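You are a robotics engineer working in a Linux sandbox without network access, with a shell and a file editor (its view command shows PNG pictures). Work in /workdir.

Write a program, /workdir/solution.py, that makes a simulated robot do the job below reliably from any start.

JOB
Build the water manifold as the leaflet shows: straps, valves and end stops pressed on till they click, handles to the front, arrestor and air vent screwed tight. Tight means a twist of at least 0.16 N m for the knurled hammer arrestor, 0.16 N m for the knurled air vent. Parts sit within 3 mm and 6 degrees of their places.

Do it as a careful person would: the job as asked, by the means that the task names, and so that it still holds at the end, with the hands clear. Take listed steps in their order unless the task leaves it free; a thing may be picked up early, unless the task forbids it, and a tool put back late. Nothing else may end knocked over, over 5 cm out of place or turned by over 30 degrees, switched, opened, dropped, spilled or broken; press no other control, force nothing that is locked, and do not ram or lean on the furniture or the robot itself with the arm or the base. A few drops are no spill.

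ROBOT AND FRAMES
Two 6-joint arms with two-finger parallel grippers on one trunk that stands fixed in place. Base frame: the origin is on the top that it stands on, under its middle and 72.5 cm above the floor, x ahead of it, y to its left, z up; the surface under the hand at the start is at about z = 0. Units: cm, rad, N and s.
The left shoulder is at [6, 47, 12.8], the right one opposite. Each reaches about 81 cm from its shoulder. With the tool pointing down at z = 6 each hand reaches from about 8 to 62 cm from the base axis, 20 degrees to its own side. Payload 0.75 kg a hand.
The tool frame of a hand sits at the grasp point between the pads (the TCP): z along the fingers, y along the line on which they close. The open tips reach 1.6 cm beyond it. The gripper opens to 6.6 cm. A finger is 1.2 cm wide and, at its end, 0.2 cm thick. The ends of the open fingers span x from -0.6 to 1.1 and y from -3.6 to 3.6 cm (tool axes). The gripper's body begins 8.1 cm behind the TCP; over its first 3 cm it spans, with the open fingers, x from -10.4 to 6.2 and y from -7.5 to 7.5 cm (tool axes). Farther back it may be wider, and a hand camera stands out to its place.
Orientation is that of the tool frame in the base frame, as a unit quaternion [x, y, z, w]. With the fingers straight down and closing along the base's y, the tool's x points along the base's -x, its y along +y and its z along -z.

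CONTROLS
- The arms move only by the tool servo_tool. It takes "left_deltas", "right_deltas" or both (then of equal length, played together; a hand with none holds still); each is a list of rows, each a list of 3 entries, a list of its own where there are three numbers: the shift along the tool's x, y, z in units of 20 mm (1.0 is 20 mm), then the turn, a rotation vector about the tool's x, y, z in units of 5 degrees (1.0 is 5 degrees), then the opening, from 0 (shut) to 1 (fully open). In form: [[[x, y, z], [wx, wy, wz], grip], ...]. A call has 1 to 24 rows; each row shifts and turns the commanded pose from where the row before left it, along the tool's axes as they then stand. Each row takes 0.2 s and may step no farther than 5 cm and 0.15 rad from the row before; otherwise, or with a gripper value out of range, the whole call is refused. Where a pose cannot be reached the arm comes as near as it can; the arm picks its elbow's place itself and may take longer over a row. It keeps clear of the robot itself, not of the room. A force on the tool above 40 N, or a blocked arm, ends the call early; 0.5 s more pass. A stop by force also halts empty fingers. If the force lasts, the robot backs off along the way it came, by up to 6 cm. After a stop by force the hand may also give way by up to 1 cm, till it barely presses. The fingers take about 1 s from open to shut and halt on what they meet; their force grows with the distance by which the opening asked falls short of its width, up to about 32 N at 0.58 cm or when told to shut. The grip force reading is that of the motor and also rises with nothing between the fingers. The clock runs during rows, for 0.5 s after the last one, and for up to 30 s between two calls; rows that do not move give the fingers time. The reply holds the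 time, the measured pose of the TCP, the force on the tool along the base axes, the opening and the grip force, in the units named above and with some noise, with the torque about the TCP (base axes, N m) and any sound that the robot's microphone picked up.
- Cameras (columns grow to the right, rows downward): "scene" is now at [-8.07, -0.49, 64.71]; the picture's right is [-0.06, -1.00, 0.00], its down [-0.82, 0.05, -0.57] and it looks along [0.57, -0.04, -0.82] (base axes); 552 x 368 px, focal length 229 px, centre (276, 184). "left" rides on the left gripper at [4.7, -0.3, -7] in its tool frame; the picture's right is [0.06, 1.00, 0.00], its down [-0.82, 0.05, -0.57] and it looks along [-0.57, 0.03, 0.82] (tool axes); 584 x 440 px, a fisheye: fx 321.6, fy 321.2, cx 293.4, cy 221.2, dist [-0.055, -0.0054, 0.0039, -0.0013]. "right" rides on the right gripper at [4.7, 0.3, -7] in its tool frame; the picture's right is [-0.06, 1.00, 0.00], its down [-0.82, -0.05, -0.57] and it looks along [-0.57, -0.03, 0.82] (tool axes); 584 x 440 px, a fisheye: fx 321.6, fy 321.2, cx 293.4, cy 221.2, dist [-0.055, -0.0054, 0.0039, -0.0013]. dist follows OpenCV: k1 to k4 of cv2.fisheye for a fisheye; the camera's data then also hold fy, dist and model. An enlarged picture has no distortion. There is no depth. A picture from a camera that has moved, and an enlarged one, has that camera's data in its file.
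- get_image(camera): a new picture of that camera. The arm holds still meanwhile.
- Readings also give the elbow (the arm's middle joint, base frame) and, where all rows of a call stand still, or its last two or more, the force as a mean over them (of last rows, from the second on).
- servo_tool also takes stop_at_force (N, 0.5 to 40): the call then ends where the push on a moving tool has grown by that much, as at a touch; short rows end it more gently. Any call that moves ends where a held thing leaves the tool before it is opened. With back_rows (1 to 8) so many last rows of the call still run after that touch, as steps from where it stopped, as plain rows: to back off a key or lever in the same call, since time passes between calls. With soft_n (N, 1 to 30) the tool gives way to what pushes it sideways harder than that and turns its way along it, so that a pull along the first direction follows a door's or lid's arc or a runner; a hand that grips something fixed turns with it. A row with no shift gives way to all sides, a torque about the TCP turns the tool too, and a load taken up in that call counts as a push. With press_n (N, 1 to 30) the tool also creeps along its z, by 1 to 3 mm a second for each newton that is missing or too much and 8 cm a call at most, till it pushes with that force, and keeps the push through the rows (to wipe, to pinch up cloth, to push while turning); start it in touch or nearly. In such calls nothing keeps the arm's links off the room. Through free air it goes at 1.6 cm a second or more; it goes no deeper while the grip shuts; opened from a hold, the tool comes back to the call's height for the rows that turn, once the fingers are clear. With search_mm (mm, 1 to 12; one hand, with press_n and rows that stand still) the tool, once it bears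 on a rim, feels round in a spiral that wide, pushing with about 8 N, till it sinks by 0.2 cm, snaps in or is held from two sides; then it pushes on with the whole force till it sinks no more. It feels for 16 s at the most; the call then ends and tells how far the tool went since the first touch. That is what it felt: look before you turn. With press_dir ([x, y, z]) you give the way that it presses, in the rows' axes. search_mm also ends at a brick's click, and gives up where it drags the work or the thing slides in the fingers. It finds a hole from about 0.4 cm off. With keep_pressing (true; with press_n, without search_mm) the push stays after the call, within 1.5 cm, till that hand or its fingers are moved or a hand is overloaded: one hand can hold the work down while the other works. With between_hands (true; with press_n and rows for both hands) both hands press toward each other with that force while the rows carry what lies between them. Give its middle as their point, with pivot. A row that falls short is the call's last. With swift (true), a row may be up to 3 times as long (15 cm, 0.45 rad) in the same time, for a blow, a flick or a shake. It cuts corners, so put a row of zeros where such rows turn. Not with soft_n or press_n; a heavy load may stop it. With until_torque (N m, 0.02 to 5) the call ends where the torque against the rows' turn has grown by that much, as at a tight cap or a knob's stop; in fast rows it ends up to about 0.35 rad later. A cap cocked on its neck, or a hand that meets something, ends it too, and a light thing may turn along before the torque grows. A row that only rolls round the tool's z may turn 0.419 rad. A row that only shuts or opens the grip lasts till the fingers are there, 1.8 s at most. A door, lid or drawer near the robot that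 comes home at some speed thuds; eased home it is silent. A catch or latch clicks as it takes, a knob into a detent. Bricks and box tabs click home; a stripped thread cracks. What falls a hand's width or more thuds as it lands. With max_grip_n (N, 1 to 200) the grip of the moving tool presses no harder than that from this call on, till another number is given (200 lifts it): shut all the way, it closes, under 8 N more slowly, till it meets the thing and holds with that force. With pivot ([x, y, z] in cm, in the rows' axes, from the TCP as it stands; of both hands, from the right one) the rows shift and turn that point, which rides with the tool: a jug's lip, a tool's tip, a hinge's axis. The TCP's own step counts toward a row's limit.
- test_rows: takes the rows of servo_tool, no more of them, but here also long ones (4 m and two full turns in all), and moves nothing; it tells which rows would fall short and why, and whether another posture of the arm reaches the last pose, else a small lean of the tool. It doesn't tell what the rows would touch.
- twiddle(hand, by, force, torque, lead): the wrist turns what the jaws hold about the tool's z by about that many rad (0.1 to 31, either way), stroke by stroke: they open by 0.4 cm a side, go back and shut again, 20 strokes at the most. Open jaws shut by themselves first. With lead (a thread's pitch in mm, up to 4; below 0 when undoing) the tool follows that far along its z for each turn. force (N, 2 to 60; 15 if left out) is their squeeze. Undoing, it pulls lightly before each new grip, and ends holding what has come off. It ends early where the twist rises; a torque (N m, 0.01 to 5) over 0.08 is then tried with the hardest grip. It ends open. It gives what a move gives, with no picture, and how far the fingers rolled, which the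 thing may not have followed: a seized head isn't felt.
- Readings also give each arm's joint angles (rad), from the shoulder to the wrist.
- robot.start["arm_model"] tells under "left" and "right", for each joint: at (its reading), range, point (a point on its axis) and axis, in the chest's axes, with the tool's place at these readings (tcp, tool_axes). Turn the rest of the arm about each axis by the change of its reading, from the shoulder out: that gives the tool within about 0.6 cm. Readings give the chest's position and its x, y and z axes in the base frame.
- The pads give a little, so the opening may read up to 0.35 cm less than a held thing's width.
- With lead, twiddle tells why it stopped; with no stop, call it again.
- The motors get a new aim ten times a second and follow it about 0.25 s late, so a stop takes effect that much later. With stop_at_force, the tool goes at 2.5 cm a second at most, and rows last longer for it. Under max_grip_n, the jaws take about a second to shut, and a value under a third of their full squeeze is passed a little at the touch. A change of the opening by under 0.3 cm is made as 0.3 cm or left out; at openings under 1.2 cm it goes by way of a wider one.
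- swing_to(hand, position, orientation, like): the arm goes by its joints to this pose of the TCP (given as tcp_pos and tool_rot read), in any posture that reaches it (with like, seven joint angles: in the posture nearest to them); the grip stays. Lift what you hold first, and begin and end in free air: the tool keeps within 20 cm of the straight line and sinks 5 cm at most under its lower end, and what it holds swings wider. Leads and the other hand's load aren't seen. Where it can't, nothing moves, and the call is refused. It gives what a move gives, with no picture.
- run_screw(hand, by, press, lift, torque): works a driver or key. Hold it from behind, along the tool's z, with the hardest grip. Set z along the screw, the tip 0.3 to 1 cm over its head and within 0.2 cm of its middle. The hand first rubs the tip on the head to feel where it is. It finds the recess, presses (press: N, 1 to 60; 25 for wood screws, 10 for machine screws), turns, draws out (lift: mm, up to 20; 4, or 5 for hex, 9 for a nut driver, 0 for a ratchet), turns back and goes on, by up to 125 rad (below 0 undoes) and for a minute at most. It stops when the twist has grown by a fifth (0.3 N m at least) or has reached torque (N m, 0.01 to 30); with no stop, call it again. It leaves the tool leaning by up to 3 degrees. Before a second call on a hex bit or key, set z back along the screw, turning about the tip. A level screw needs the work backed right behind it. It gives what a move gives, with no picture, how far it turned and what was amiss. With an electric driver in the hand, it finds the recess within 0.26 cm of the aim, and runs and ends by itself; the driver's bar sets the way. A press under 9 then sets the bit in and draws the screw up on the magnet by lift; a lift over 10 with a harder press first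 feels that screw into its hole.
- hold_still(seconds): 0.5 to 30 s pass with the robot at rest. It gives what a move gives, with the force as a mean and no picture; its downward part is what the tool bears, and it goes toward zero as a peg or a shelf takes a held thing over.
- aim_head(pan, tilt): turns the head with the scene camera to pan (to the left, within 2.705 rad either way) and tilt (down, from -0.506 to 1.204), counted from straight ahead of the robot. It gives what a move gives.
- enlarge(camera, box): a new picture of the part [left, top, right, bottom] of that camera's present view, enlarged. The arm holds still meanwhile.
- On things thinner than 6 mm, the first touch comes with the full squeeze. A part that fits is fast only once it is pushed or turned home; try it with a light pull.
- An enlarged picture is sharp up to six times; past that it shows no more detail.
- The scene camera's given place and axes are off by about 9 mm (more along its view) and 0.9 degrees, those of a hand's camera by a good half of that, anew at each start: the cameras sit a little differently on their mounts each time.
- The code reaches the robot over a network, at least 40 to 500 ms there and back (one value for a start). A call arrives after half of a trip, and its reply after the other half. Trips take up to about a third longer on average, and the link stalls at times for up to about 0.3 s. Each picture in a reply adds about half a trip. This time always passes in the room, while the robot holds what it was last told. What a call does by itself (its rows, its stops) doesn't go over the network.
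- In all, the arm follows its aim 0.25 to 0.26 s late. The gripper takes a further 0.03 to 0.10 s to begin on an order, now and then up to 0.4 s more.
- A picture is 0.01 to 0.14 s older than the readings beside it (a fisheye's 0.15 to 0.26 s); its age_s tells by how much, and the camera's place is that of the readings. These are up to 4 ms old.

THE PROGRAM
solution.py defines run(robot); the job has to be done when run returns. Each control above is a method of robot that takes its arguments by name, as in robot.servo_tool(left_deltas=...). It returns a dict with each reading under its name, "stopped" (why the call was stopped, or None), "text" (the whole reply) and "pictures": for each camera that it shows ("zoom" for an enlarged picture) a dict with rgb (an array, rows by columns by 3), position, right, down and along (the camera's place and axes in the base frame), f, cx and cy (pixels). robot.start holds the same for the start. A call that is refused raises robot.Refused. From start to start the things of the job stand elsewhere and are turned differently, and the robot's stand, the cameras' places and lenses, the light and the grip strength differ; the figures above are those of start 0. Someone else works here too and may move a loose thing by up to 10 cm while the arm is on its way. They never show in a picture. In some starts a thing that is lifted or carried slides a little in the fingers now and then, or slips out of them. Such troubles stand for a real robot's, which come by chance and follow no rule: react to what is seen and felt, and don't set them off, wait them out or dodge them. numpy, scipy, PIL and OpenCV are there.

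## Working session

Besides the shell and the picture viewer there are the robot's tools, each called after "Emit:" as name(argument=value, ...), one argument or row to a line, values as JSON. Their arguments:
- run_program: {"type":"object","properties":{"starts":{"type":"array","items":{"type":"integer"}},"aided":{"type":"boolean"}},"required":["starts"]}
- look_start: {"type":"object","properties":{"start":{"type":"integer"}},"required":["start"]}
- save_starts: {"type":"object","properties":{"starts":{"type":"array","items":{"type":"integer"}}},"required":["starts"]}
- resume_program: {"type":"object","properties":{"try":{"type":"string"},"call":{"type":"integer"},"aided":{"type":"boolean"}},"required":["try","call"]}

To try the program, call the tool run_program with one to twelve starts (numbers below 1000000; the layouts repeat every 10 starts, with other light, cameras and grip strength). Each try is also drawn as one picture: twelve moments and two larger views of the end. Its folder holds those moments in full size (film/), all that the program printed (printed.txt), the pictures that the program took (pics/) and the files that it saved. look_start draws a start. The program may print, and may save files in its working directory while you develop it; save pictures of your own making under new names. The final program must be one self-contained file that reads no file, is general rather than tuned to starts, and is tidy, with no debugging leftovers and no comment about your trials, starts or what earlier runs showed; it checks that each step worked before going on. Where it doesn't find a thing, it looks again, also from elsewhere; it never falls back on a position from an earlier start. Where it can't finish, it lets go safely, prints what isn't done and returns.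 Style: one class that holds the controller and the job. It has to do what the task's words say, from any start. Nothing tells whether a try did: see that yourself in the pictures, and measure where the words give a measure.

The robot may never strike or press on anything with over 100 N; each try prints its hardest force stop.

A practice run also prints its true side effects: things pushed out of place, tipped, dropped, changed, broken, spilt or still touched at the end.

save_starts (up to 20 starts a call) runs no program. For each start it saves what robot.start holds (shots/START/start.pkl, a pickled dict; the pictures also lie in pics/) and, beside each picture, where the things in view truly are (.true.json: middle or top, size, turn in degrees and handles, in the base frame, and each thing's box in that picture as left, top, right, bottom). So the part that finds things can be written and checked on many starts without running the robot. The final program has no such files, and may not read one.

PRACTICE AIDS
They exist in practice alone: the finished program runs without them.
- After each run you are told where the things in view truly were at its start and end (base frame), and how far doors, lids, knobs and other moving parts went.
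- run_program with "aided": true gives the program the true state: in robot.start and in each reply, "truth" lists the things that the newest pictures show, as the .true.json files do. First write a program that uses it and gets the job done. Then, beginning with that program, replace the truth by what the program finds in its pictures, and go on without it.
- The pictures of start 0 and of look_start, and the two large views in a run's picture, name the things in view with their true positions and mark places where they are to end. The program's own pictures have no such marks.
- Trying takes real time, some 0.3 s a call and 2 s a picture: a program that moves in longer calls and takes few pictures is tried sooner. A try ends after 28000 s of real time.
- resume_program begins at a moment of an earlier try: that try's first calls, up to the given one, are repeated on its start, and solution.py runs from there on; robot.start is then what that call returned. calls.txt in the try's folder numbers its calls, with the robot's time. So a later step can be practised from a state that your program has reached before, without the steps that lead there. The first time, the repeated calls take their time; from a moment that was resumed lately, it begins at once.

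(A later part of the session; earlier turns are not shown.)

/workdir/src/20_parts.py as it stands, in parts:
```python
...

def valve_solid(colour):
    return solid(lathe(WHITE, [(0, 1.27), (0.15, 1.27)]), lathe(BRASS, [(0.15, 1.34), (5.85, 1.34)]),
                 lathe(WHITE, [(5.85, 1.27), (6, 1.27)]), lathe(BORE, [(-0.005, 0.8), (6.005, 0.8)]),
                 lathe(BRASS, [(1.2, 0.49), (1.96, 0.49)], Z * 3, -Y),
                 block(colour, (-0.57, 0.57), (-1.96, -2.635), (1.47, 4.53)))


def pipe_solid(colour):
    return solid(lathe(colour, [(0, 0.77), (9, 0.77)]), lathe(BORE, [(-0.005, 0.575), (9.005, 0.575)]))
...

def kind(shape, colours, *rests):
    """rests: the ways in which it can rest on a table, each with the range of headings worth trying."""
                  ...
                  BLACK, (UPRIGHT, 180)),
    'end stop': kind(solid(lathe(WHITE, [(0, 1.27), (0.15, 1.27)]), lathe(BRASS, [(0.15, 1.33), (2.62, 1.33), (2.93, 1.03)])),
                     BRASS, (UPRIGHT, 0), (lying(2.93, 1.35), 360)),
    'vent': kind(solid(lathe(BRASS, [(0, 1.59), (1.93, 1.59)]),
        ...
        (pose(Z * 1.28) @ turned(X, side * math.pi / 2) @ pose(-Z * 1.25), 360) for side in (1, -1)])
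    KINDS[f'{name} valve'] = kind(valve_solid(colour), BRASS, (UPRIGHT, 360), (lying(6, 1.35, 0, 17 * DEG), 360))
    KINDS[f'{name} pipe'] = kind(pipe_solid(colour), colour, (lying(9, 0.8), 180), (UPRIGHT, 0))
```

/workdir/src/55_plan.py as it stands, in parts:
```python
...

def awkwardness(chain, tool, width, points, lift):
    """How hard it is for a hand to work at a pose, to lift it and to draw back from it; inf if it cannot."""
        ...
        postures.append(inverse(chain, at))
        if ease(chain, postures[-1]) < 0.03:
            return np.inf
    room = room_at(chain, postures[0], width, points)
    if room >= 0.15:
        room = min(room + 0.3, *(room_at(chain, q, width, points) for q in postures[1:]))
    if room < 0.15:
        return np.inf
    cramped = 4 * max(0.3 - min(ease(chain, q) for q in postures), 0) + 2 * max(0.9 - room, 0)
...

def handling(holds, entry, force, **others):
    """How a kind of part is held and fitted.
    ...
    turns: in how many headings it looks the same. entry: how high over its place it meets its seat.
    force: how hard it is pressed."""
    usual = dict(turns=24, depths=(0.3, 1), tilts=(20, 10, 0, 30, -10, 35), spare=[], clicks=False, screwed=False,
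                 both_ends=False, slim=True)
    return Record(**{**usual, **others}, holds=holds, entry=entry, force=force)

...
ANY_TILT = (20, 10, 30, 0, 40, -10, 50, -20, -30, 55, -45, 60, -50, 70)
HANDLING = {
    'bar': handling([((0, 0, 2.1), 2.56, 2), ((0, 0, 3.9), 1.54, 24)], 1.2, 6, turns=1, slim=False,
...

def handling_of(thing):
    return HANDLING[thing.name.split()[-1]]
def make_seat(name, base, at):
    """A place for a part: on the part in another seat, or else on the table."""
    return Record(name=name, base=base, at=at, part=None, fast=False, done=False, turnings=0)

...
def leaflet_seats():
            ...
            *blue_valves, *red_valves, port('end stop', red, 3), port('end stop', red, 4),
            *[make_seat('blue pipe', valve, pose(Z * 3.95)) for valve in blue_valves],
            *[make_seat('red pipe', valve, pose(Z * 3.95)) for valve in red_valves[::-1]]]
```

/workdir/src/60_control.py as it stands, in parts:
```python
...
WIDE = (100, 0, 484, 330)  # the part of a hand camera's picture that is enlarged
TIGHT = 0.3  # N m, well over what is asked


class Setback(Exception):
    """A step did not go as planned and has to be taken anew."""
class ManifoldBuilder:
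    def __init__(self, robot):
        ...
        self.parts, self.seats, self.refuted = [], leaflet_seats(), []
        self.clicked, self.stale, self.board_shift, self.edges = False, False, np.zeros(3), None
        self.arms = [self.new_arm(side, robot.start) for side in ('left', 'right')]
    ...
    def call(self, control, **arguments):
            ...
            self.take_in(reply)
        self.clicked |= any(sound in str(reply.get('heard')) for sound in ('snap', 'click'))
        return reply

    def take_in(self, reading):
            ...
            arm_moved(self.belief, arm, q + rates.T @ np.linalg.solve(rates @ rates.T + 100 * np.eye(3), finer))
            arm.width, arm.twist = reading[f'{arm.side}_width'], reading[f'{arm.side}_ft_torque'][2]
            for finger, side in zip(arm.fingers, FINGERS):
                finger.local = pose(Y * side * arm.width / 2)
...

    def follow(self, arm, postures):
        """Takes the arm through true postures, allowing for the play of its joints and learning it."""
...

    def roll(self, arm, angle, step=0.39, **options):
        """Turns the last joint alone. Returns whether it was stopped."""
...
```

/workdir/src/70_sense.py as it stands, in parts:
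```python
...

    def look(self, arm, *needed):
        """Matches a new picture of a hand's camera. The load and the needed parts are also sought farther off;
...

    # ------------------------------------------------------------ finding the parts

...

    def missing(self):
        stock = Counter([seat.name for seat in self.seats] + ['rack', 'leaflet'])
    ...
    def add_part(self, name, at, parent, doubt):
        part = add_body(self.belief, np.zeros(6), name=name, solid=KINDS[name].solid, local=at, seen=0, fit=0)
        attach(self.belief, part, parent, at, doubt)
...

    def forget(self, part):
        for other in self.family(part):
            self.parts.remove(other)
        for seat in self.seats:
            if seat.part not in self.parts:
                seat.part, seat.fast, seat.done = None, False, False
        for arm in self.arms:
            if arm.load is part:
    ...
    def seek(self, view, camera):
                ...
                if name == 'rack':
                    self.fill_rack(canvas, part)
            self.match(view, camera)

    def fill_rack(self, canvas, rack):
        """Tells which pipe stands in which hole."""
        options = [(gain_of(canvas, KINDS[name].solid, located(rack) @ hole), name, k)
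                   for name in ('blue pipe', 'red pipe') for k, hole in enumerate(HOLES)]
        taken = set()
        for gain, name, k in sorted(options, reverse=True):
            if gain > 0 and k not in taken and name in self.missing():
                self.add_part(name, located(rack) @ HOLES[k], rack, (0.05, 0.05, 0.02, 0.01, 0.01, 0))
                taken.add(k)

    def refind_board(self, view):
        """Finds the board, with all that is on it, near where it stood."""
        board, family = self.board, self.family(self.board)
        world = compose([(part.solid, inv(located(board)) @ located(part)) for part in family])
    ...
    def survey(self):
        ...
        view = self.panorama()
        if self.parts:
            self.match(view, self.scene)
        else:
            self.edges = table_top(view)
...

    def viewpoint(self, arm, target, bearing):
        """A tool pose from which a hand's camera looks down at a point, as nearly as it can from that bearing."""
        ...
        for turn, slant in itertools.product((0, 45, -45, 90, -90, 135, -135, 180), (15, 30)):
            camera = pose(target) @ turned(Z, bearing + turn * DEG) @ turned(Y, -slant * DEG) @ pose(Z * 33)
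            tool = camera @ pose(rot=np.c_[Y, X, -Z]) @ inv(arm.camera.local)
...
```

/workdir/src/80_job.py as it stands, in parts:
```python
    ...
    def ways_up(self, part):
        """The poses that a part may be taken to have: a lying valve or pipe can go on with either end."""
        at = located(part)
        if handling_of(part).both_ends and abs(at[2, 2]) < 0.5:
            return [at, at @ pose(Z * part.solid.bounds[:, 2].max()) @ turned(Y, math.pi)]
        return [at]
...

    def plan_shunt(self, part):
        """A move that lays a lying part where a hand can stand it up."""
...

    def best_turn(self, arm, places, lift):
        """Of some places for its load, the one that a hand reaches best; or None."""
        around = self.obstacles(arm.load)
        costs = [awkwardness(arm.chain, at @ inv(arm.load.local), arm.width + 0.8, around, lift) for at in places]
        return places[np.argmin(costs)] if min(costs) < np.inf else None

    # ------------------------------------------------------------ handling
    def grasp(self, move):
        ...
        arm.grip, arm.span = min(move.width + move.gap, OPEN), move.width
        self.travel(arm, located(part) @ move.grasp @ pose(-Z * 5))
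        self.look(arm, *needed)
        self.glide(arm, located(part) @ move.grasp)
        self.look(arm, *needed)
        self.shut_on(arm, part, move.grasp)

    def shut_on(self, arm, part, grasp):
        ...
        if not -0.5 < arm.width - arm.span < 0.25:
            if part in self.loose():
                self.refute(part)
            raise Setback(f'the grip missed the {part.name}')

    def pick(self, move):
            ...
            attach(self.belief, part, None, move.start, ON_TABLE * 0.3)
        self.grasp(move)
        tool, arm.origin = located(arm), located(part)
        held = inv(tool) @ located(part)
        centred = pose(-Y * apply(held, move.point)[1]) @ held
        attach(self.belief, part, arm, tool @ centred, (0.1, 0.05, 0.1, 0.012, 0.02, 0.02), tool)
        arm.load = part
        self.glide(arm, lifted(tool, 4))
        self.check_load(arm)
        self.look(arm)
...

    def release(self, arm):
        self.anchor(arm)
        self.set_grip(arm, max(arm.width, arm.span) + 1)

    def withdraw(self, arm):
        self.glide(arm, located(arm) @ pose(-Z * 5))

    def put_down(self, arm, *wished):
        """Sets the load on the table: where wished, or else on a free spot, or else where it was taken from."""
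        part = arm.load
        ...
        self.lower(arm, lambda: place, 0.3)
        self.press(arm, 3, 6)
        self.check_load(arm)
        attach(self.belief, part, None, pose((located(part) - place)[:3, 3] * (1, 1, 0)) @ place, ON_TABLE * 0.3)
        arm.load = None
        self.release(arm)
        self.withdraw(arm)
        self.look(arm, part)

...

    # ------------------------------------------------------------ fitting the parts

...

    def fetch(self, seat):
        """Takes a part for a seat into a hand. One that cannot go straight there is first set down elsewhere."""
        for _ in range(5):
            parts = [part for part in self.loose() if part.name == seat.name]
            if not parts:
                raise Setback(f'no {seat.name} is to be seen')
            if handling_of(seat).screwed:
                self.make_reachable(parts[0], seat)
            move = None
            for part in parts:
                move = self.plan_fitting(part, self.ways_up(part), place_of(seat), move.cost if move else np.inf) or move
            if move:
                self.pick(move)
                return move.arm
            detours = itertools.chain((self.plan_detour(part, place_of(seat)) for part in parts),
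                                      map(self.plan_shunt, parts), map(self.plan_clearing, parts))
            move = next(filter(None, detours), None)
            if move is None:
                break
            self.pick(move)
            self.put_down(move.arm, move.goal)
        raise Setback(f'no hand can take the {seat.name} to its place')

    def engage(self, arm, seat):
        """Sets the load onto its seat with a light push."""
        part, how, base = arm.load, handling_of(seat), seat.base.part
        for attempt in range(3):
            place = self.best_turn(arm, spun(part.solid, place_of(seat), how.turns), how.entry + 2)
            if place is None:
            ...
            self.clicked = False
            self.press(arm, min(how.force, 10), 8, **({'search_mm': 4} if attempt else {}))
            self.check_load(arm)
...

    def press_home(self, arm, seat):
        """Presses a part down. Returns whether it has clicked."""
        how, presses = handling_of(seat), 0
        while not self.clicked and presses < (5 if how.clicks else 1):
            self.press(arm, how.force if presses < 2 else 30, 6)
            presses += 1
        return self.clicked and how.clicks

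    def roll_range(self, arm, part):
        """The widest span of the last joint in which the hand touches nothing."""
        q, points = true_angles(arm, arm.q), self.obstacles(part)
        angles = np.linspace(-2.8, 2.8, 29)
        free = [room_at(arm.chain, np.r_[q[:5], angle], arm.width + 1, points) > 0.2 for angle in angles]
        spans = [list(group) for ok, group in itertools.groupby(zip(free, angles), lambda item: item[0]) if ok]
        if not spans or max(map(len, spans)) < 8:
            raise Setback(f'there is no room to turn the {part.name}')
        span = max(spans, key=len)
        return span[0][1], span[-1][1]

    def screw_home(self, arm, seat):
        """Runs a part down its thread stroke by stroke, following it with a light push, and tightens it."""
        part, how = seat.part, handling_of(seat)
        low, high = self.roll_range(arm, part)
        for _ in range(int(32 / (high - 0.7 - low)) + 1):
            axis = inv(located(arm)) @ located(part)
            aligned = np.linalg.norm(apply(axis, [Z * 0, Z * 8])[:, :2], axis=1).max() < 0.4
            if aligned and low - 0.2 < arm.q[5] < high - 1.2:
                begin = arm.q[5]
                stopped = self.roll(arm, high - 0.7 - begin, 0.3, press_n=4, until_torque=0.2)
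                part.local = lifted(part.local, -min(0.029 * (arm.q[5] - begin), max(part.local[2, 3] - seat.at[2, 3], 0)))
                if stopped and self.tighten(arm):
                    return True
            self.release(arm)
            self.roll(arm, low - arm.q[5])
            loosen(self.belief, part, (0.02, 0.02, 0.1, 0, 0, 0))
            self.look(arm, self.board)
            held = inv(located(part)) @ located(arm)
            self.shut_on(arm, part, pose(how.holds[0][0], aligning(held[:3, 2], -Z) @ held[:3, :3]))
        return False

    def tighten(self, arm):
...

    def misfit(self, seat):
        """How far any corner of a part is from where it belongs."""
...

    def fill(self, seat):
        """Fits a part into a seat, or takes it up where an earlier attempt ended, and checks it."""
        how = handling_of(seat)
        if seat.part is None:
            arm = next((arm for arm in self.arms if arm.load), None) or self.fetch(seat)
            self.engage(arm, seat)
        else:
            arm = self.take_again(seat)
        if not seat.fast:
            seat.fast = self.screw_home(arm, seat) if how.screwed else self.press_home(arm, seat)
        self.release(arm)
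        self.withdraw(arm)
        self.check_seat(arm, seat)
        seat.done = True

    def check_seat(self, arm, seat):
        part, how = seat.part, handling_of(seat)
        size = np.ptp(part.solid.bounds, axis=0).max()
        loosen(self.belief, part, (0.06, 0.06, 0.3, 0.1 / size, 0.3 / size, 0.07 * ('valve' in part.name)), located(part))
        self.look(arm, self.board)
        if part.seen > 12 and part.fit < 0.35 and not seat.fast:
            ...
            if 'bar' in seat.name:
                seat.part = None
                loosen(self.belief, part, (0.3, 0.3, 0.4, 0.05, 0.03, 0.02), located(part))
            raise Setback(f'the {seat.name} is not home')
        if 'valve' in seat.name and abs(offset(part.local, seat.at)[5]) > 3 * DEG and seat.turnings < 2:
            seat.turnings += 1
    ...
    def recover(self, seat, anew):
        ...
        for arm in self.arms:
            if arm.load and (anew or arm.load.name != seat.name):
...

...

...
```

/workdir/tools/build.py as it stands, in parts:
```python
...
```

```bash
cd /workdir && cp -r src src_bak_031 && cat > /tmp/ed1.py <<'E'
import sys; sys.path.insert(0,'/workdir/tools')
from ed import *
P='/workdir/src/'
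# ---- A, B: models
between(P+'20_parts.py','def valve_solid','def pipe_solid','''def valve_solid(colour):
    return solid(lathe(WHITE, [(0, 1.27), (0.3, 1.27)]), lathe(BRASS, [(0.3, 1.34), (5.9, 1.34)]),
                 lathe(WHITE, [(5.9, 1.27), (6.2, 1.27)]), lathe(BORE, [(-0.005, 0.8), (6.205, 0.8)]),
                 lathe(BRASS, [(1.2, 0.49), (1.96, 0.49)], Z * 3.1, -Y),
                 block(colour, (-0.57, 0.57), (-1.96, -2.635), (1.55, 4.65)))


''')
sub(P+'20_parts.py','''    'end stop': kind(solid(lathe(WHITE, [(0, 1.27), (0.15, 1.27)]), lathe(BRASS, [(0.15, 1.33), (2.62, 1.33), (2.93, 1.03)])),
                     BRASS, (UPRIGHT, 0), (lying(2.93, 1.35), 360)),''','''    'end stop': kind(solid(lathe(WHITE, [(0, 1.27), (0.3, 1.27)]),
                           lathe(BRASS, [(0.3, 1.33), (2.66, 1.33), (2.97, 1.03)])),
                     BRASS, (UPRIGHT, 0), (lying(2.97, 1.35), 360)),''')
sub(P+'20_parts.py','(lying(6, 1.35, 0, 17 * DEG), 360))','(lying(6.2, 1.35, 0, 163 * DEG), 360))')
sub(P+'20_parts.py','''def kind(shape''','''def end_for_end(shape):
    """The turn that swaps the ends of a valve or a pipe, which then looks the same."""
    return pose(Z * np.sum(shape.bounds[:2, 2])) @ turned(Y, math.pi)


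def kind(shape''')

# ---- plan
sub(P+'55_plan.py','''def awkwardness(chain, tool, width, points, lift):''','''def awkwardness(chain, tool, width, points, lift, margin=0.15):''')
sub(P+'55_plan.py','''        if ease(chain, postures[-1]) < 0.03:''','''        if ease(chain, postures[-1]) < margin / 5:''')
sub(P+'55_plan.py','''    if room >= 0.15:
''','''    if room >= margin:
''')
sub(P+'55_plan.py','''    if room < 0.15:
        return np.inf''','''    if room < margin:
        return np.inf''')
sub(P+'55_plan.py','def handling(holds, entry, force, **others):','def handling(holds, entry, forces, **others):')
sub(P+'55_plan.py','force: how hard it is pressed."""','forces: how hard it is pressed, time after time."""')
sub(P+'55_plan.py','entry=entry, force=force)','entry=entry, forces=forces)')
between(P+'55_plan.py','HANDLING = {','def handling_of','''FIRM = (22, 26, 29, 31, 31)
HANDLING = {
    'bar': handling([((0, 0, 2.1), 2.56, 2), ((0, 0, 3.9), 1.54, 24)], 1.2, [5], turns=1, slim=False,
                    tilts=(0, 10, 20, -10, 30, -20, 40)),
    'strap': handling([((0, 0, 1.5), 2.38, 2)], 1.3, FIRM, turns=2, slim=False, tilts=(10, 0, 20, -10, 30, -20),
                      spare=[((x, 0, 1.5), 2.38, 2) for x in (3, -3, 5.5, -5.5)], clicks=True),
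    'vent': handling(round_holds(3.56, 4.6, 5.3), 1.3, [6], tilts=(0, 15, -15, 30), depths=(0,), screwed=True),
    'arrestor': handling(round_holds(2.66, 7.5, 6), 1.3, [6], tilts=(0, 15, -15, 30), depths=(0,), screwed=True),
    'valve': handling(round_holds(2.68, 4.5, 5.4, 5.85), 2.2, FIRM, turns=1, clicks=True),
    'stop': handling(round_holds(2.66, 1.8, 2.4), 2.2, FIRM, clicks=True),
    'pipe': handling(round_holds(1.54, 5.5, 7, 8), 2.2, [12, 12], tilts=ANY_TILT[:10], both_ends=True)}


''')
sub(P+'55_plan.py','fast=False, done=False, turnings=0)','fast=False, done=False, tries=0, turnings=0)')
sub(P+'55_plan.py','pose(Z * 3.95)','pose(Z * 4)',2)

# ---- control
sub(P+'60_control.py','''TIGHT = 0.3  # N m, well over what is asked
''','''TIGHT = 0.3  # N m, well over what is asked
TWIST_STEP = 0.28  # rad a row in screwing
STIFFNESS = np.array([90, 240, 270, 70, 70, 70]) * 100  # N cm a radian by which each joint lags
''')
sub(P+'60_control.py','self.clicked, self.stale, self.board_shift, self.edges = False, False, np.zeros(3), None','self.clicked, self.stale, self.edges = False, False, None')
sub(P+'60_control.py','''        self.clicked |= any(sound in str(reply.get('heard')) for sound in ('snap', 'click'))
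        return reply
''','''        self.listen(str(reply.get('heard')))
        return reply

    def listen(self, heard):
        """A part snaps when it gets home and pops when it comes loose again; that one is next to the working hand."""
        if 'pop' in heard and (fast := [seat for seat in self.seats if seat.fast]):
            hands = np.array([located(arm)[:3, 3] for arm in self.arms])
            seat = min(fast, key=lambda seat: np.linalg.norm(hands - middle_of(seat.part), axis=1).min())
            seat.fast = seat.done = self.clicked = False
        self.clicked |= any(sound in heard.split('pop')[-1] for sound in ('snap', 'click'))
''')
sub(P+'60_control.py','''            arm.width, arm.twist = reading[f'{arm.side}_width'], reading[f'{arm.side}_ft_torque'][2]
''','''            arm.width = reading[f'{arm.side}_width']
            arm.twist = -forward(arm.nominal, q)[0][:3, 2] @ reading[f'{arm.side}_ft_torque']
''')
between(P+'60_control.py','    def follow(self','    def settle(','''    def steering(self, arm, postures):
        """The commands that take the arm through true postures, allowing for the play of its joints.
        Also returns the readings to be expected at the end, and which way each joint goes last."""
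        if any(q is None for q in postures):
            raise Setback('out of reach')
        at, commands = arm.q, []
        for q in postures:
            q = angles_as_read(arm, q)
            direction = np.sign(q - at) * (np.abs(q - at) > 0.0007)
            at = np.where(direction, q, at)
            commands.append(forward(arm.nominal, at + self.lead(arm, at, direction))[0])
        return commands, at, direction

    def follow(self, arm, postures):
        """Takes the arm through true postures in free air, and learns the play of its joints from how it ends."""
        commands, expected, direction = self.steering(arm, postures)
        if self.send(arm, commands + commands[-1:]):
            raise Setback('the arm was stopped on its way')
        missed = np.clip(expected - arm.q, -0.02, 0.02) * np.abs(direction)
        arm.play += [0.65 * missed, 0.3 * missed * direction]

''')
between(P+'60_control.py','    def roll(self',None,'''    def downward(self, arm):
        """Straight down, in the axes of a tool."""
        return located(arm)[:3, :3].T @ -Z

    def press(self, arm, force, commands, **options):
        """Plays commands while the hand creeps down till it bears on something. Returns whether they were stopped.
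        The commanded pose is then unknown until the arm is anchored."""
        return self.send(arm, commands, press_n=force, press_dir=self.downward(arm).tolist(), **options)

    def push(self, arm, force):
        """Commands each joint so far ahead that together their springs push straight down, and not sideways."""
        bend = -force * jacobian(arm.chain, true_angles(arm, arm.q))[2] / STIFFNESS
        goal = arm.q + bend + self.lead(arm, arm.q, np.clip(bend / 0.01, -1, 1))
        ramp = np.linspace(inverse(arm.nominal, arm.command, arm.q), goal, 6)[[1, 2, 3, 4, 5, 5, 5]]
        self.send(arm, forward(arm.nominal, ramp)[0])

''')

# ---- sense
between(P+'70_sense.py','    def look(self','    # ------------------------------------------------------------ finding','''    def match_widely(self, view, camera, needed):
        """Matches a view; needed parts that fit it badly are also sought farther off."""
        before = memo(self.belief)
        self.match(view, camera)
        for part in needed:
            score, after = self.agreement(part), memo(self.belief)
            if score < 0.9:
                recall(self.belief, before)
                self.unsettle(part, 0.8)
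                self.match(view, camera, [self.family(part)])
                if not score + 0.08 < self.agreement(part) < 1:
                    recall(self.belief, after)

    def look(self, arm, *needed):
        """Matches a new picture of a hand's camera. It is a setback if the needed parts are not found in it,
        or the load on its way to them."""
        view = self.hand_view(arm)
        needed = [part for part in (arm.load, *needed) if part]
        for part in needed:
            self.unsettle(part, 0.15 if part is arm.load else 0.04)
        before = memo(self.belief)
        self.match_widely(view, arm.camera, needed)
        for part in needed if needed != [arm.load] else ():
            least = 0.3 if part is arm.load else 0.42
            if part is self.board:
                least *= min(sum(other.seen for other in self.family(part)) / 150, 1)
            if self.agreement(part) < least:
                recall(self.belief, before)
                if part not in (arm.load, self.board):
                    self.refute(part)
                    self.seek(view, arm.camera)
                raise Setback(f'the {part.name} is not where it was thought to be')
        self.stale |= any(part.seen > 25 and part.fit < 0.2 for part in self.loose())

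    def sight_handle(self, arm, part):
        """Has a look from above at a standing valve if it is not clear which way its handle points."""
        at, doubt = located(part), math.sqrt(self.belief.cov[part.slot, part.slot][5, 5])
        if 'valve' in part.name and at[2, 2] > 0.5 and doubt > 1.3 * DEG:
            tool = self.viewpoint(arm, middle_of(part), heading(at[:3, 1]), 22)
            if tool is not None:
                self.travel(arm, tool)
                self.look(arm, self.board if rides_on(part, self.board) else part)

''')
sub(P+'70_sense.py','local=at, seen=0, fit=0)','local=at, seen=0, fit=0,\n                        misses=0)')
sub(P+'70_sense.py','''        if self.parts:
            self.match(view, self.scene)
        else:''','''        if self.parts:
            self.match_widely(view, self.scene, [self.board] if self.board else [])
        else:''')
sub(P+'70_sense.py','def viewpoint(self, arm, target, bearing):','def viewpoint(self, arm, target, bearing, distance=33):')
sub(P+'70_sense.py','@ pose(Z * 33)','@ pose(Z * distance)')
sub(P+'70_sense.py','''                    self.fill_rack(canvas, part)
            self.match(view, camera)
''','''                    self.fill_rack(canvas, part)
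            self.match(view, camera)
        self.seek_on_seat(view, camera)

    def seek_on_seat(self, view, camera):
        """Tells whether a missing part has landed on the seat that it was meant for."""
        seat = self.next_seat()
        if seat and seat.base and seat.base.part and not seat.part and seat.name in self.missing():
            canvas, shape = self.canvas(view, camera), KINDS[seat.name].solid
            tried = [lifted(at, height) for at in spun(shape, place_of(seat), 12 if 'valve' in seat.name else 1)
                     for height in (0.2, 1)]
            at, sure = appraise(canvas, shape, max(tried, key=lambda at: gain_of(canvas, shape, at)))
            if sure > SURE and gain_of(canvas, shape, at) > 1.5:
                seat.part = self.add_part(seat.name, at, seat.base.part, (0.1, 0.1, 0.4, 0.02, 0.02, 0.1))
                self.match(view, camera)
''')
sub(P+'70_sense.py','''    def missing(self):''','''    def next_seat(self):
        return next((seat for seat in self.seats if not seat.done), None)

    def missing(self):''')

# ---- job
J=P+'80_job.py'
sub(J,'''        """The poses that a part may be taken to have: a lying valve or pipe can go on with either end."""''','''        """The poses that a part may be taken to have: a lying pipe can go in with either end."""''')
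sub(J,'at @ pose(Z * part.solid.bounds[:, 2].max()) @ turned(Y, math.pi)]','at @ end_for_end(part.solid)]')
between(J,'    def plan_shunt(self','    def best_turn','''    def plan_laying(self, part, tilts, rests, after=UPRIGHT):
        """A move that lays a part down, in one of some resting poses, where a hand can stand it up
        (or stand it up as turned by `after`)."""
        grasps = list(self.grasps(part, [located(part)], tilts=tilts, depths=(0.6, 1)))
        for spot in self.free_spots(part, 9)[:8] if grasps else ():
            goals = [goal for rest in rests for goal in spun(part.solid, pose(spot[:3, 3]) @ rest, 12)
                     if any(move.cost < move.price + 0.9
                            for move in self.grasps(part, [goal @ after], tilts=(55, -50), depths=(1,)))]
            if move := self.plan(part, grasps, goals, 1):
                return move
        return None

    def plan_shunt(self, part):
        """A move that takes a lying part to where it can be stood up."""
        at = located(part)
        if at[2, 2] > 0.5:
            return None
        return self.plan_laying(part, (90, 75, -75, 60, -60), [pose(-middle_of(part) * (1, 1, 0)) @ at])

    def plan_stroke(self, part):
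        """A long run of grasps through which a hand can turn a part clockwise, as upright as it can."""
        how, around = handling_of(part), self.obstacles(part)
        point, width, _ = how.holds[0]
        for tilt in how.tilts:
            grasps, runs = [grasp_pose(point, -k * TWIST_STEP, tilt * DEG, 0) for k in range(45)], []
            for arm in self.arms:
                def possible(grasp):
                    tool = located(part) @ grasp
                    return (awkwardness(arm.chain, tool, width + 1, around, 0) < np.inf and
                            abs(inverse(arm.chain, tool)[5]) < 2.8)

                runs += [(list(run), arm) for fine, run in itertools.groupby(grasps, possible) if fine]
            run, arm = max(runs, key=lambda item: len(item[0]), default=([], None))
            if len(run) > 7:
                return Record(arm=arm, part=part, grasp=run[0], run=run[:-2], width=width, gap=1.4)
        raise Setback(f'there is no room to turn the {part.name}')

''')
sub(J,'''        costs = [awkwardness(arm.chain, at @ inv(arm.load.local), arm.width + 0.8, around, lift) for at in places]
        return places[np.argmin(costs)] if min(costs) < np.inf else None
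''','''        for margin in (0.15, -0.07):
            costs = [awkwardness(arm.chain, at @ inv(arm.load.local), arm.width + 0.8, around, lift, margin)
                     for at in places]
            if min(costs) < np.inf:
                return places[np.argmin(costs)]
        return None
''')
sub(J,'''        self.travel(arm, located(part) @ move.grasp @ pose(-Z * 5))
        self.look(arm, *needed)
''','''        self.travel(arm, located(part) @ move.grasp @ pose(-Z * 5))
        self.look(arm, *needed)
        if self.sight_handle(arm, part):
            self.travel(arm, located(part) @ move.grasp @ pose(-Z * 5))
''')
sub(P+'70_sense.py','''if it is not clear which way its handle points."""''','''if it is not clear which way its handle points.
        Returns whether the hand has moved for that."""''')
sub(P+'70_sense.py','''                self.look(arm, self.board if rides_on(part, self.board) else part)
''','''                self.look(arm, self.board if rides_on(part, self.board) else part)
                return True
        return False
''')
sub(J,'''            if part in self.loose():
                self.refute(part)
            raise Setback(f'the grip missed''','''            if not any(seat.fast and seat.part is part for seat in self.seats):
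                self.refute(part)
            raise Setback(f'the grip missed''')
sub(J,'''        arm.load = part
        self.glide(arm, lifted(tool, 4))''','''        arm.load = part
        self.vacate(part)
        self.glide(arm, lifted(tool, 4))''')
sub(P+'70_sense.py','''        for other in self.family(part):
            self.parts.remove(other)
        for seat in self.seats:
            if seat.part not in self.parts:
                seat.part, seat.fast, seat.done = None, False, False
''','''        for other in self.family(part):
            self.parts.remove(other)
            self.vacate(other)
''')
sub(P+'70_sense.py','''    def forget(self, part):''','''    def vacate(self, part):
        for seat in self.seats:
            if seat.part is part:
                seat.part, seat.fast, seat.done = None, False, False

    def forget(self, part):''')
between(J,'    def release(self','    def put_down','''    def release(self, arm):
        self.anchor(arm)
        self.set_grip(arm, max(arm.width, arm.span) + 1)

    def let_go(self, arm):
        self.release(arm)
        self.glide(arm, located(arm) @ pose(-Z * 5))

''')
sub(J,'''        self.press(arm, 3, 6)
''','''        self.press(arm, 3, [arm.command] * 6)
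''')
between(J,'''        self.release(arm)
        self.withdraw(arm)
        self.look(arm, part)''','    # ------------------------------------------------------------ fitting the parts','''        self.let_go(arm)
        self.look(arm, part)

    def carry(self, move, what):
        if move is None:
            raise Setback(f'no hand can get at the {what}')
        self.pick(move)
        self.put_down(move.arm, move.goal)

''')
between(J,'    def fetch(self','    def engage(','''    def fetch(self, seat):
        """Takes a part for a seat into a hand. One that cannot go straight there is first set down elsewhere."""
        for _ in range(5):
            parts, move = [part for part in self.loose() if part.name == seat.name], None
            if not parts:
                raise Setback(f'no {seat.name} is to be seen')
            for part in parts:
                bound = move.cost if move else np.inf
                move = self.plan_fitting(part, self.ways_up(part), place_of(seat), bound) or move
            if move:
                self.pick(move)
                return move.arm
            detours = itertools.chain((self.plan_detour(part, place_of(seat)) for part in parts),
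                                      map(self.plan_shunt, parts), map(self.plan_clearing, parts))
            self.carry(next(filter(None, detours), None), seat.name)
        raise Setback(f'no hand can take the {seat.name} to its place')

    def turn_over(self, part):
        """A valve looks the same either way up but clicks only one way. Lays it down, to be stood on its other end."""
        swap, (rest, _) = end_for_end(part.solid), KINDS[part.name].rests[1]
        if part.parent:
            self.carry(self.plan_detour(part), part.name)
        if located(part)[2, 2] > 0.5:
            self.carry(self.plan_laying(part, (55, -50, 70, -45, 45), [rest, rest @ swap], swap), part.name)
        attach(self.belief, part, None, located(part) @ swap, ON_TABLE * 0.3)
        part.misses = 0

''')
sub(J,'''self.press(arm, min(how.force, 10), 8, **({'search_mm': 4} if attempt else {}))''','''self.press(arm, min(how.forces[0], 10), [arm.command] * 8, **({'search_mm': 4} if attempt else {}))''')
between(J,'    def press_home(self','    def misfit(','''    def press_home(self, arm, seat):
        """Presses a part down, harder and harder until it clicks."""
        how = handling_of(seat)
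        self.anchor(arm)
        for force in how.forces:
            if not self.clicked:
                self.push(arm, force)
        seat.fast = self.clicked and how.clicks
        seat.part.misses = 0 if seat.fast else seat.part.misses + ('valve' in seat.name)

    def screw_home(self, seat):
        """Runs a part down its thread stroke by stroke, following it with a light push, and tightens it.
        Returns the arm."""
        part, move = seat.part, self.plan_stroke(seat.part)
        arm = move.arm
        self.grasp(move)
        for _ in range(int(32 / TWIST_STEP / len(move.run)) + 1):
            way = [inverse(arm.chain, located(part) @ grasp) for grasp in move.run]
            stopped = self.press(arm, 4, self.steering(arm, way)[0], until_torque=0.2)
            steps = np.linalg.norm(way - true_angles(arm, arm.q), axis=1).argmin()
            part.local = lifted(part.local, -np.clip((part.local - seat.at)[2, 3], 0, 0.029 * TWIST_STEP * steps))
            seat.fast = stopped and self.tighten(arm)
            if seat.fast:
                break
            self.release(arm)
            self.follow(arm, way[steps::-1])
            loosen(self.belief, part, (0.02, 0.02, 0.1, 0, 0, 0))
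            self.look(arm, self.board)
            self.shut_on(arm, part, move.grasp)
        return arm

    def tighten(self, arm):
        """Turns on in small steps until the wrist bears the full twist; its own friction adds about 0.08 N m."""
        for _ in range(10):
            if arm.q[5] > 2.9 or self.send(arm, [arm.command @ turned(self.downward(arm), 0.07)] * 3):
                break
            if arm.twist > TIGHT + 0.08:
                return True
        return arm.twist > TIGHT

''')
sub(J,'''        self.grasp(move)
        self.clicked = False
''','''        self.grasp(move)
        self.clicked = seat.fast
''')
between(J,'    def fill(self','    def check_seat(','''    def fill(self, seat):
        """Fits a part into a seat, or takes it up where an earlier attempt ended, and checks it."""
        for part in [part for part in self.parts if part.misses > 1]:
            self.turn_over(part)
        arm = None
        if seat.part is None:
            arm = next((arm for arm in self.arms if arm.load), None) or self.fetch(seat)
            self.engage(arm, seat)
        if handling_of(seat).screwed:
            if arm:
                self.let_go(arm)
            arm = self.screw_home(seat)
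        else:
            arm = arm or self.take_again(seat)
            self.press_home(arm, seat)
        self.let_go(arm)
        self.check_seat(arm, seat)
        seat.done = True

''')
sub(J,'''        if 'valve' in seat.name and abs(offset(part.local, seat.at)[5])''','''        self.sight_handle(arm, part)
        if 'valve' in seat.name and abs(offset(part.local, seat.at)[5])''')
sub(J,'''                seat.part = None
                loosen(self.belief, part, (0.3''','''                self.vacate(part)
                loosen(self.belief, part, (0.3''')
sub(J,'if arm.load and (anew or arm.load.name != seat.name):','if arm.load and (anew or arm.load.name != seat.name or arm.load.misses):')
between(J,'    def finish(self','    def prepare(','''    def attempt(self, seat):
        """Tries a step once; after a setback, only when all has been looked at anew."""
        seat.tries += 1
        try:
            if seat.tries > 1 or self.stale:
                self.recover(seat, seat.tries > 2)
            if seat is self.next_seat():
                if not self.board:
                    raise Setback('the board is not to be seen')
                self.fill(seat)
        except Setback as setback:
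            print(f'{seat.name}: {setback}')

''')
sub(J,'''        for seat in self.seats:
            if not self.finish(seat):
                break
''','''        while (seat := self.next_seat()) and seat.tries < 10:
            self.attempt(seat)
''')

# ---- dev class
D='/workdir/tools/devclass.py'
between(D,'    def press(s','    def put_down','''    def press(s,arm,force,rows,**k):
        a=located(arm); r=super().press(arm,force,rows,**k)
        if 'until_torque' in k: s.say(f'  stroke {len(rows)} rows, off {ls(tw(offset(located(arm),a)))} T {arm.twist:.2f} F',s.r[arm.side+'_wrist_force'],'q',ls(arm.q),r)
        else: s.say('  press',force,k or '','went',ls(tw(offset(located(arm),a))),'over',round(s.height_over(arm,place_of(s.seat)),2) if arm.load else '','F',s.r[arm.side+'_wrist_force'],'w',arm.width)
        return r
    def push(s,arm,force):
        a=located(arm); super().push(arm,force)
        s.say('  push',force,'went',ls(tw(offset(located(arm),a))),'F',s.r[arm.side+'_wrist_force'],'T',s.r[arm.side+'_ft_torque'],'w',arm.width,'q',ls(arm.q))
    def plan_stroke(s,part):
        m=super().plan_stroke(part); g=m.grasp; s.say('STROKE',m.arm.side,len(m.run),f'tilt {math.degrees(math.atan2(-g[2,0],-g[2,2])):.0f}'); return m
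    def turn_over(s,part): s.say('TURN OVER',part.name); super().turn_over(part)
    def sight_handle(s,arm,part):
        sd=lambda: math.sqrt(s.belief.cov[part.slot,part.slot][5,5])/DEG
        a,y=sd(),heading(located(part)[:3,0]); r=super().sight_handle(arm,part)
        if 'valve' in part.name: s.say(f'  handle sd {a:.1f}',f'SIGHT -> {sd():.1f} turned {wrap(heading(located(part)[:3,0])-y)/DEG:.1f}' if r else '')
        return r
''')
between(D,'    def make_reachable','    def tighten','')
sub(D,"T {arm.twist}',r)","T {arm.twist:.2f} F',s.r[arm.side+'_wrist_force'],r)")
between(D,'    def finish(s','    def checkpoint','''    def attempt(s,seat):
        if seat.tries<4: s.checkpoint(f'{s.seats.index(seat):02d}')
        return super().attempt(seat)
''')
sub(D,"'chest','head pan','stopped')))","'chest','head pan','stopped')) and 'stops so far' not in l)")
sub('/workdir/tools/off.py','''    return Dev.restore(Record(start={}),base64.b64encode(zlib.compress(open(path,'rb').read())))''','''    s=Dev.restore(Record(start={}),base64.b64encode(zlib.compress(open(path,'rb').read())))
    for p in s.parts: p.__dict__.setdefault('misses',0)
    return s''')
E
python3 /tmp/ed1.py && python3 tools/build.py dev && python3 -m pyflakes solution.py 2>&1 | head; grep -n "withdraw\|how.force\b\|self.roll\|board_shift" src/*.py; grep -h "stops so far" runs/030_start121/log.txt | head -3
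```

```text
2174 lines
python3.13: No module named pyflakes
[430 776s]   > servo_tool stopped in row 6 (left hand): the force on the tool passed its limit at 40 N (the readings are from after the stop); the commanded pose is now the measured one stops so far: 1, the hardest at 40 N 
[431 777s]   > swing_to  stops so far: 1, the hardest at 40 N 
[432 779s]   > servo_tool stopped in row 6 (left hand): the force on the tool passed its limit at 44 N (the readings are from after the stop); the commanded pose is now the measured one stops so far: 2, the hardest at 44 N 
```

```bash
cd /workdir && ls runs/030_start127/cp_* | head -30 | tr '\n' ' '; cat > /tmp/t1.py <<'E'
import sys; sys.path.insert(0,'/workdir/tools')
from off import *
import glob,time
os.chdir('/tmp')
def tilt(g): return round(math.degrees(math.atan2(-g[2,0],-g[2,2])))
def desc(m): return None if m is None else f'{m.arm.side} cost {m.cost:.2f} tilt {tilt(m.grasp)} h {m.point[2]} to {ls(apply(m.goal,Z*3.1))} up {m.goal[2,2]:.1f}'
for st,cp in ((121,10),(122,7),(124,8),(126,9),(127,11),(127,12),(128,10),(123,10)):
    f=glob.glob(f'/workdir/runs/030_start{st}/cp_{cp:02d}_*.pkl')
    if not f: continue
    s=load(f[0]); seat=s.seats[cp]
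    part=[p for p in s.loose() if p.name==seat.name][0]
    attach(s.belief,part,seat.base.part,place_of(seat),ON_TABLE*0.1); seat.part=part
    t=time.time(); m=s.plan_detour(part); print(st,cp,'off stub:',desc(m),f'{time.time()-t:.0f}s')
    seat.part=None; attach(s.belief,part,None,m.goal,ON_TABLE*0.1)
    swap,(rest,_)=end_for_end(part.solid),KINDS[part.name].rests[1]
    t=time.time(); m=s.plan_laying(part,(55,-50,70,-45,45),[rest,rest@swap],swap); print('   lay:',desc(m),f'{time.time()-t:.0f}s')
    if m is None: continue
    attach(s.belief,part,None,m.goal@swap,ON_TABLE*0.1)
    t=time.time(); m=s.plan_fitting(part,s.ways_up(part),place_of(seat)) or s.plan_detour(part,place_of(seat)); print('   stand:',desc(m),f'{time.time()-t:.0f}s')
E
cd tools && OMP_NUM_THREADS=1 python3 /tmp/t1.py
```

```text
runs/030_start127/cp_01_19.pkl runs/030_start127/cp_02_42.pkl runs/030_start127/cp_03_143.pkl runs/030_start127/cp_04_165.pkl runs/030_start127/cp_05_191.pkl runs/030_start127/cp_06_264.pkl runs/030_start127/cp_07_335.pkl runs/030_start127/cp_08_362.pkl runs/030_start127/cp_09_399.pkl runs/030_start127/cp_10_420.pkl runs/030_start127/cp_11_442.pkl runs/030_start127/cp_12_465.pkl runs/030_start127/cp_13_487.pkl runs/030_start127/cp_14_514.pkl runs/030_start127/cp_15_536.pkl runs/030_start127/cp_16_558.pkl runs/030_start127/cp_17_590.pkl runs/030_start127/cp_18_611.pkl runs/030_start127/cp_19_633.pkl runs/030_start127/cp_20_655.pkl 121 10 off stub: left cost 0.09 tilt 20 h 4.5 to [44.00 6.00 3.10] up 1.0 9s
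   lay: right cost 2.17 tilt -50 h 5.85 to [44.00 -3.00 1.35] up 0.0 8s
   stand: left cost 3.12 tilt -45 h 5.85 to [44.00 -3.00 3.10] up 1.0 2s
122 7 off stub: right cost 0.61 tilt 20 h 4.5 to [44.00 -12.00 3.10] up 1.0 6s
   lay: right cost 3.20 tilt 55 h 5.4 to [44.00 -12.00 1.35] up 0.0 6s
   stand: left cost 3.12 tilt -45 h 5.85 to [44.00 -12.00 3.10] up 1.0 2s
124 8 off stub: right cost 0.16 tilt 20 h 4.5 to [44.00 -6.00 3.10] up 1.0 9s
   lay: right cost 3.37 tilt 45 h 5.85 to [44.00 -6.00 1.35] up 0.0 6s
   stand: left cost 3.11 tilt -45 h 5.85 to [44.00 -6.00 3.10] up 1.0 2s
126 9 off stub: left cost 0.10 tilt 20 h 4.5 to [44.00 0.00 3.10] up 1.0 8s
   lay: right cost 2.17 tilt -50 h 5.85 to [44.00 0.00 1.35] up 0.0 5s
   stand: left cost 3.13 tilt -45 h 5.85 to [44.00 0.00 3.10] up 1.0 2s
127 11 off stub: left cost 0.96 tilt -20 h 4.5 to [14.00 21.00 3.10] up 1.0 7s
   lay: left cost 2.60 tilt -45 h 5.85 to [29.00 36.00 1.35] up 0.0 5s
   stand: left cost 3.61 tilt -50 h 5.85 to [29.00 36.00 3.10] up 1.0 3s
127 12 off stub: left cost 1.28 tilt -30 h 4.5 to [14.00 21.00 3.10] up 1.0 8s
   lay: left cost 4.14 tilt 45 h 5.85 to [29.00 36.00 1.35] up 0.0 7s
   stand: left cost 3.62 tilt 55 h 5.85 to [29.00 36.00 3.10] up 1.0 5s
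128 10 off stub: left cost 0.09 tilt 20 h 4.5 to [44.00 6.00 3.10] up 1.0 9s
   lay: right cost 2.17 tilt -50 h 5.85 to [44.00 -3.00 1.35] up 0.0 6s
   stand: left cost 3.12 tilt -45 h 5.85 to [44.00 -3.00 3.10] up 1.0 1s
```

```bash
cd /workdir && cat > /tmp/t2.py <<'E'
import sys; sys.path.insert(0,'/workdir/tools')
from off import *
import glob,time
os.chdir('/tmp')
def tilt(g): return round(math.degrees(math.atan2(-g[2,0],-g[2,2])))
def desc(m): return None if m is None else f'{m.arm.side} cost {m.cost:.2f} tilt {tilt(m.grasp)} h {m.point[2]} to {ls(apply(m.goal,Z*3.1))} up {m.goal[2,2]:.1f}'
for st in (127,122):
  for cp in (5,6):
    for dz in (-0.07,-0.03,0,0.03,0.07):
        s=load(glob.glob(f'/workdir/runs/030_start{st}/cp_{cp:02d}_*.pkl')[0]); seat=s.seats[cp]
        arm=s.arms[1]; arm.chain.zero=arm.chain.zero.copy(); arm.chain.zero[0]=dz
        part=[p for p in s.loose() if p.name==seat.name][0]
        t=time.time(); m=s.plan_fitting(part,s.ways_up(part),place_of(seat)); d=desc(m)
        attach(s.belief,part,seat.base.part,lifted(place_of(seat),0.55),ON_TABLE*0.1); seat.part=part
        t1=time.time()
        try: m=Dev.__mro__[1].plan_stroke(s,part); r=(m.arm.side,len(m.run),tilt(m.grasp))
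        except Setback as e: r=e
        print(st,seat.name,dz,d,f'{t1-t:.0f}s',r,f'{time.time()-t1:.0f}s')
E
cd tools && OMP_NUM_THREADS=1 python3 /tmp/t2.py
```

```text
127 vent -0.07 right cost 0.63 tilt 30 h 4.6 to [12.99 -15.69 8.82] up 1.0 1s ('right', 7, 30) 0s
127 vent -0.03 right cost 0.23 tilt 15 h 4.6 to [12.99 -15.69 8.82] up 1.0 0s ('right', 7, 15) 0s
127 vent 0 right cost 0.21 tilt 15 h 4.6 to [12.99 -15.69 8.82] up 1.0 0s ('right', 7, 15) 0s
127 vent 0.03 right cost 0.19 tilt 15 h 4.6 to [12.99 -15.69 8.82] up 1.0 0s ('right', 8, 15) 0s
127 vent 0.07 right cost 0.17 tilt 15 h 4.6 to [12.99 -15.69 8.82] up 1.0 1s ('right', 18, 0) 0s
127 arrestor -0.07 None 0s ('right', 18, 0) 0s
127 arrestor -0.03 None 0s ('right', 18, 0) 0s
127 arrestor 0 None 0s ('right', 18, 0) 0s
127 arrestor 0.03 None 0s ('right', 18, 0) 0s
127 arrestor 0.07 None 0s ('right', 18, 0) 0s
122 vent -0.07 right cost 0.00 tilt 0 h 4.6 to [22.84 -16.15 8.78] up 1.0 0s ('right', 18, 0) 0s
122 vent -0.03 right cost 0.00 tilt 0 h 4.6 to [22.84 -16.15 8.78] up 1.0 0s ('right', 18, 0) 0s
122 vent 0 right cost 0.00 tilt 0 h 4.6 to [22.84 -16.15 8.78] up 1.0 0s ('right', 18, 0) 0s
122 vent 0.03 right cost 0.00 tilt 0 h 4.6 to [22.84 -16.15 8.78] up 1.0 0s ('right', 18, 0) 0s
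122 vent 0.07 right cost 0.00 tilt 0 h 4.6 to [22.84 -16.15 8.78] up 1.0 0s ('right', 18, 0) 0s
122 arrestor -0.07 right cost 0.02 tilt 0 h 7.5 to [31.27 -16.03 8.66] up 1.0 0s ('right', 18, 0) 0s
122 arrestor -0.03 right cost 0.02 tilt 0 h 7.5 to [31.27 -16.03 8.66] up 1.0 0s ('right', 18, 0) 0s
122 arrestor 0 right cost 0.02 tilt 0 h 7.5 to [31.27 -16.03 8.66] up 1.0 0s ('right', 18, 0) 0s
122 arrestor 0.03 right cost 0.02 tilt 0 h 7.5 to [31.27 -16.03 8.66] up 1.0 0s ('right', 18, 0) 0s
122 arrestor 0.07 right cost 0.02 tilt 0 h 7.5 to [31.27 -16.03 8.66] up 1.0 0s ('right', 18, 0) 0s
```

```bash
cd /workdir && cat > exp/e16.py <<'E'

class Dev2(Dev):
    flipped=False
    def pick(s,move):
        p=move.part
        if 'valve' in p.name and abs(located(p)[2,2])<0.5 and not s.flipped:
            s.flipped=True; s.say('INJECT wrong end')
            attach(s.belief,p,None,located(p)@end_for_end(p.solid),ON_TABLE*0.3)
            raise Setback('injected')
        super().pick(move)
def run(robot):
    s=Dev2(robot)
    try: s.build()
    except Exception: s.say(traceback.format_exc()); raise
E
python3 tools/build.py dev exp/e16.py
```

```text
2188 lines
```

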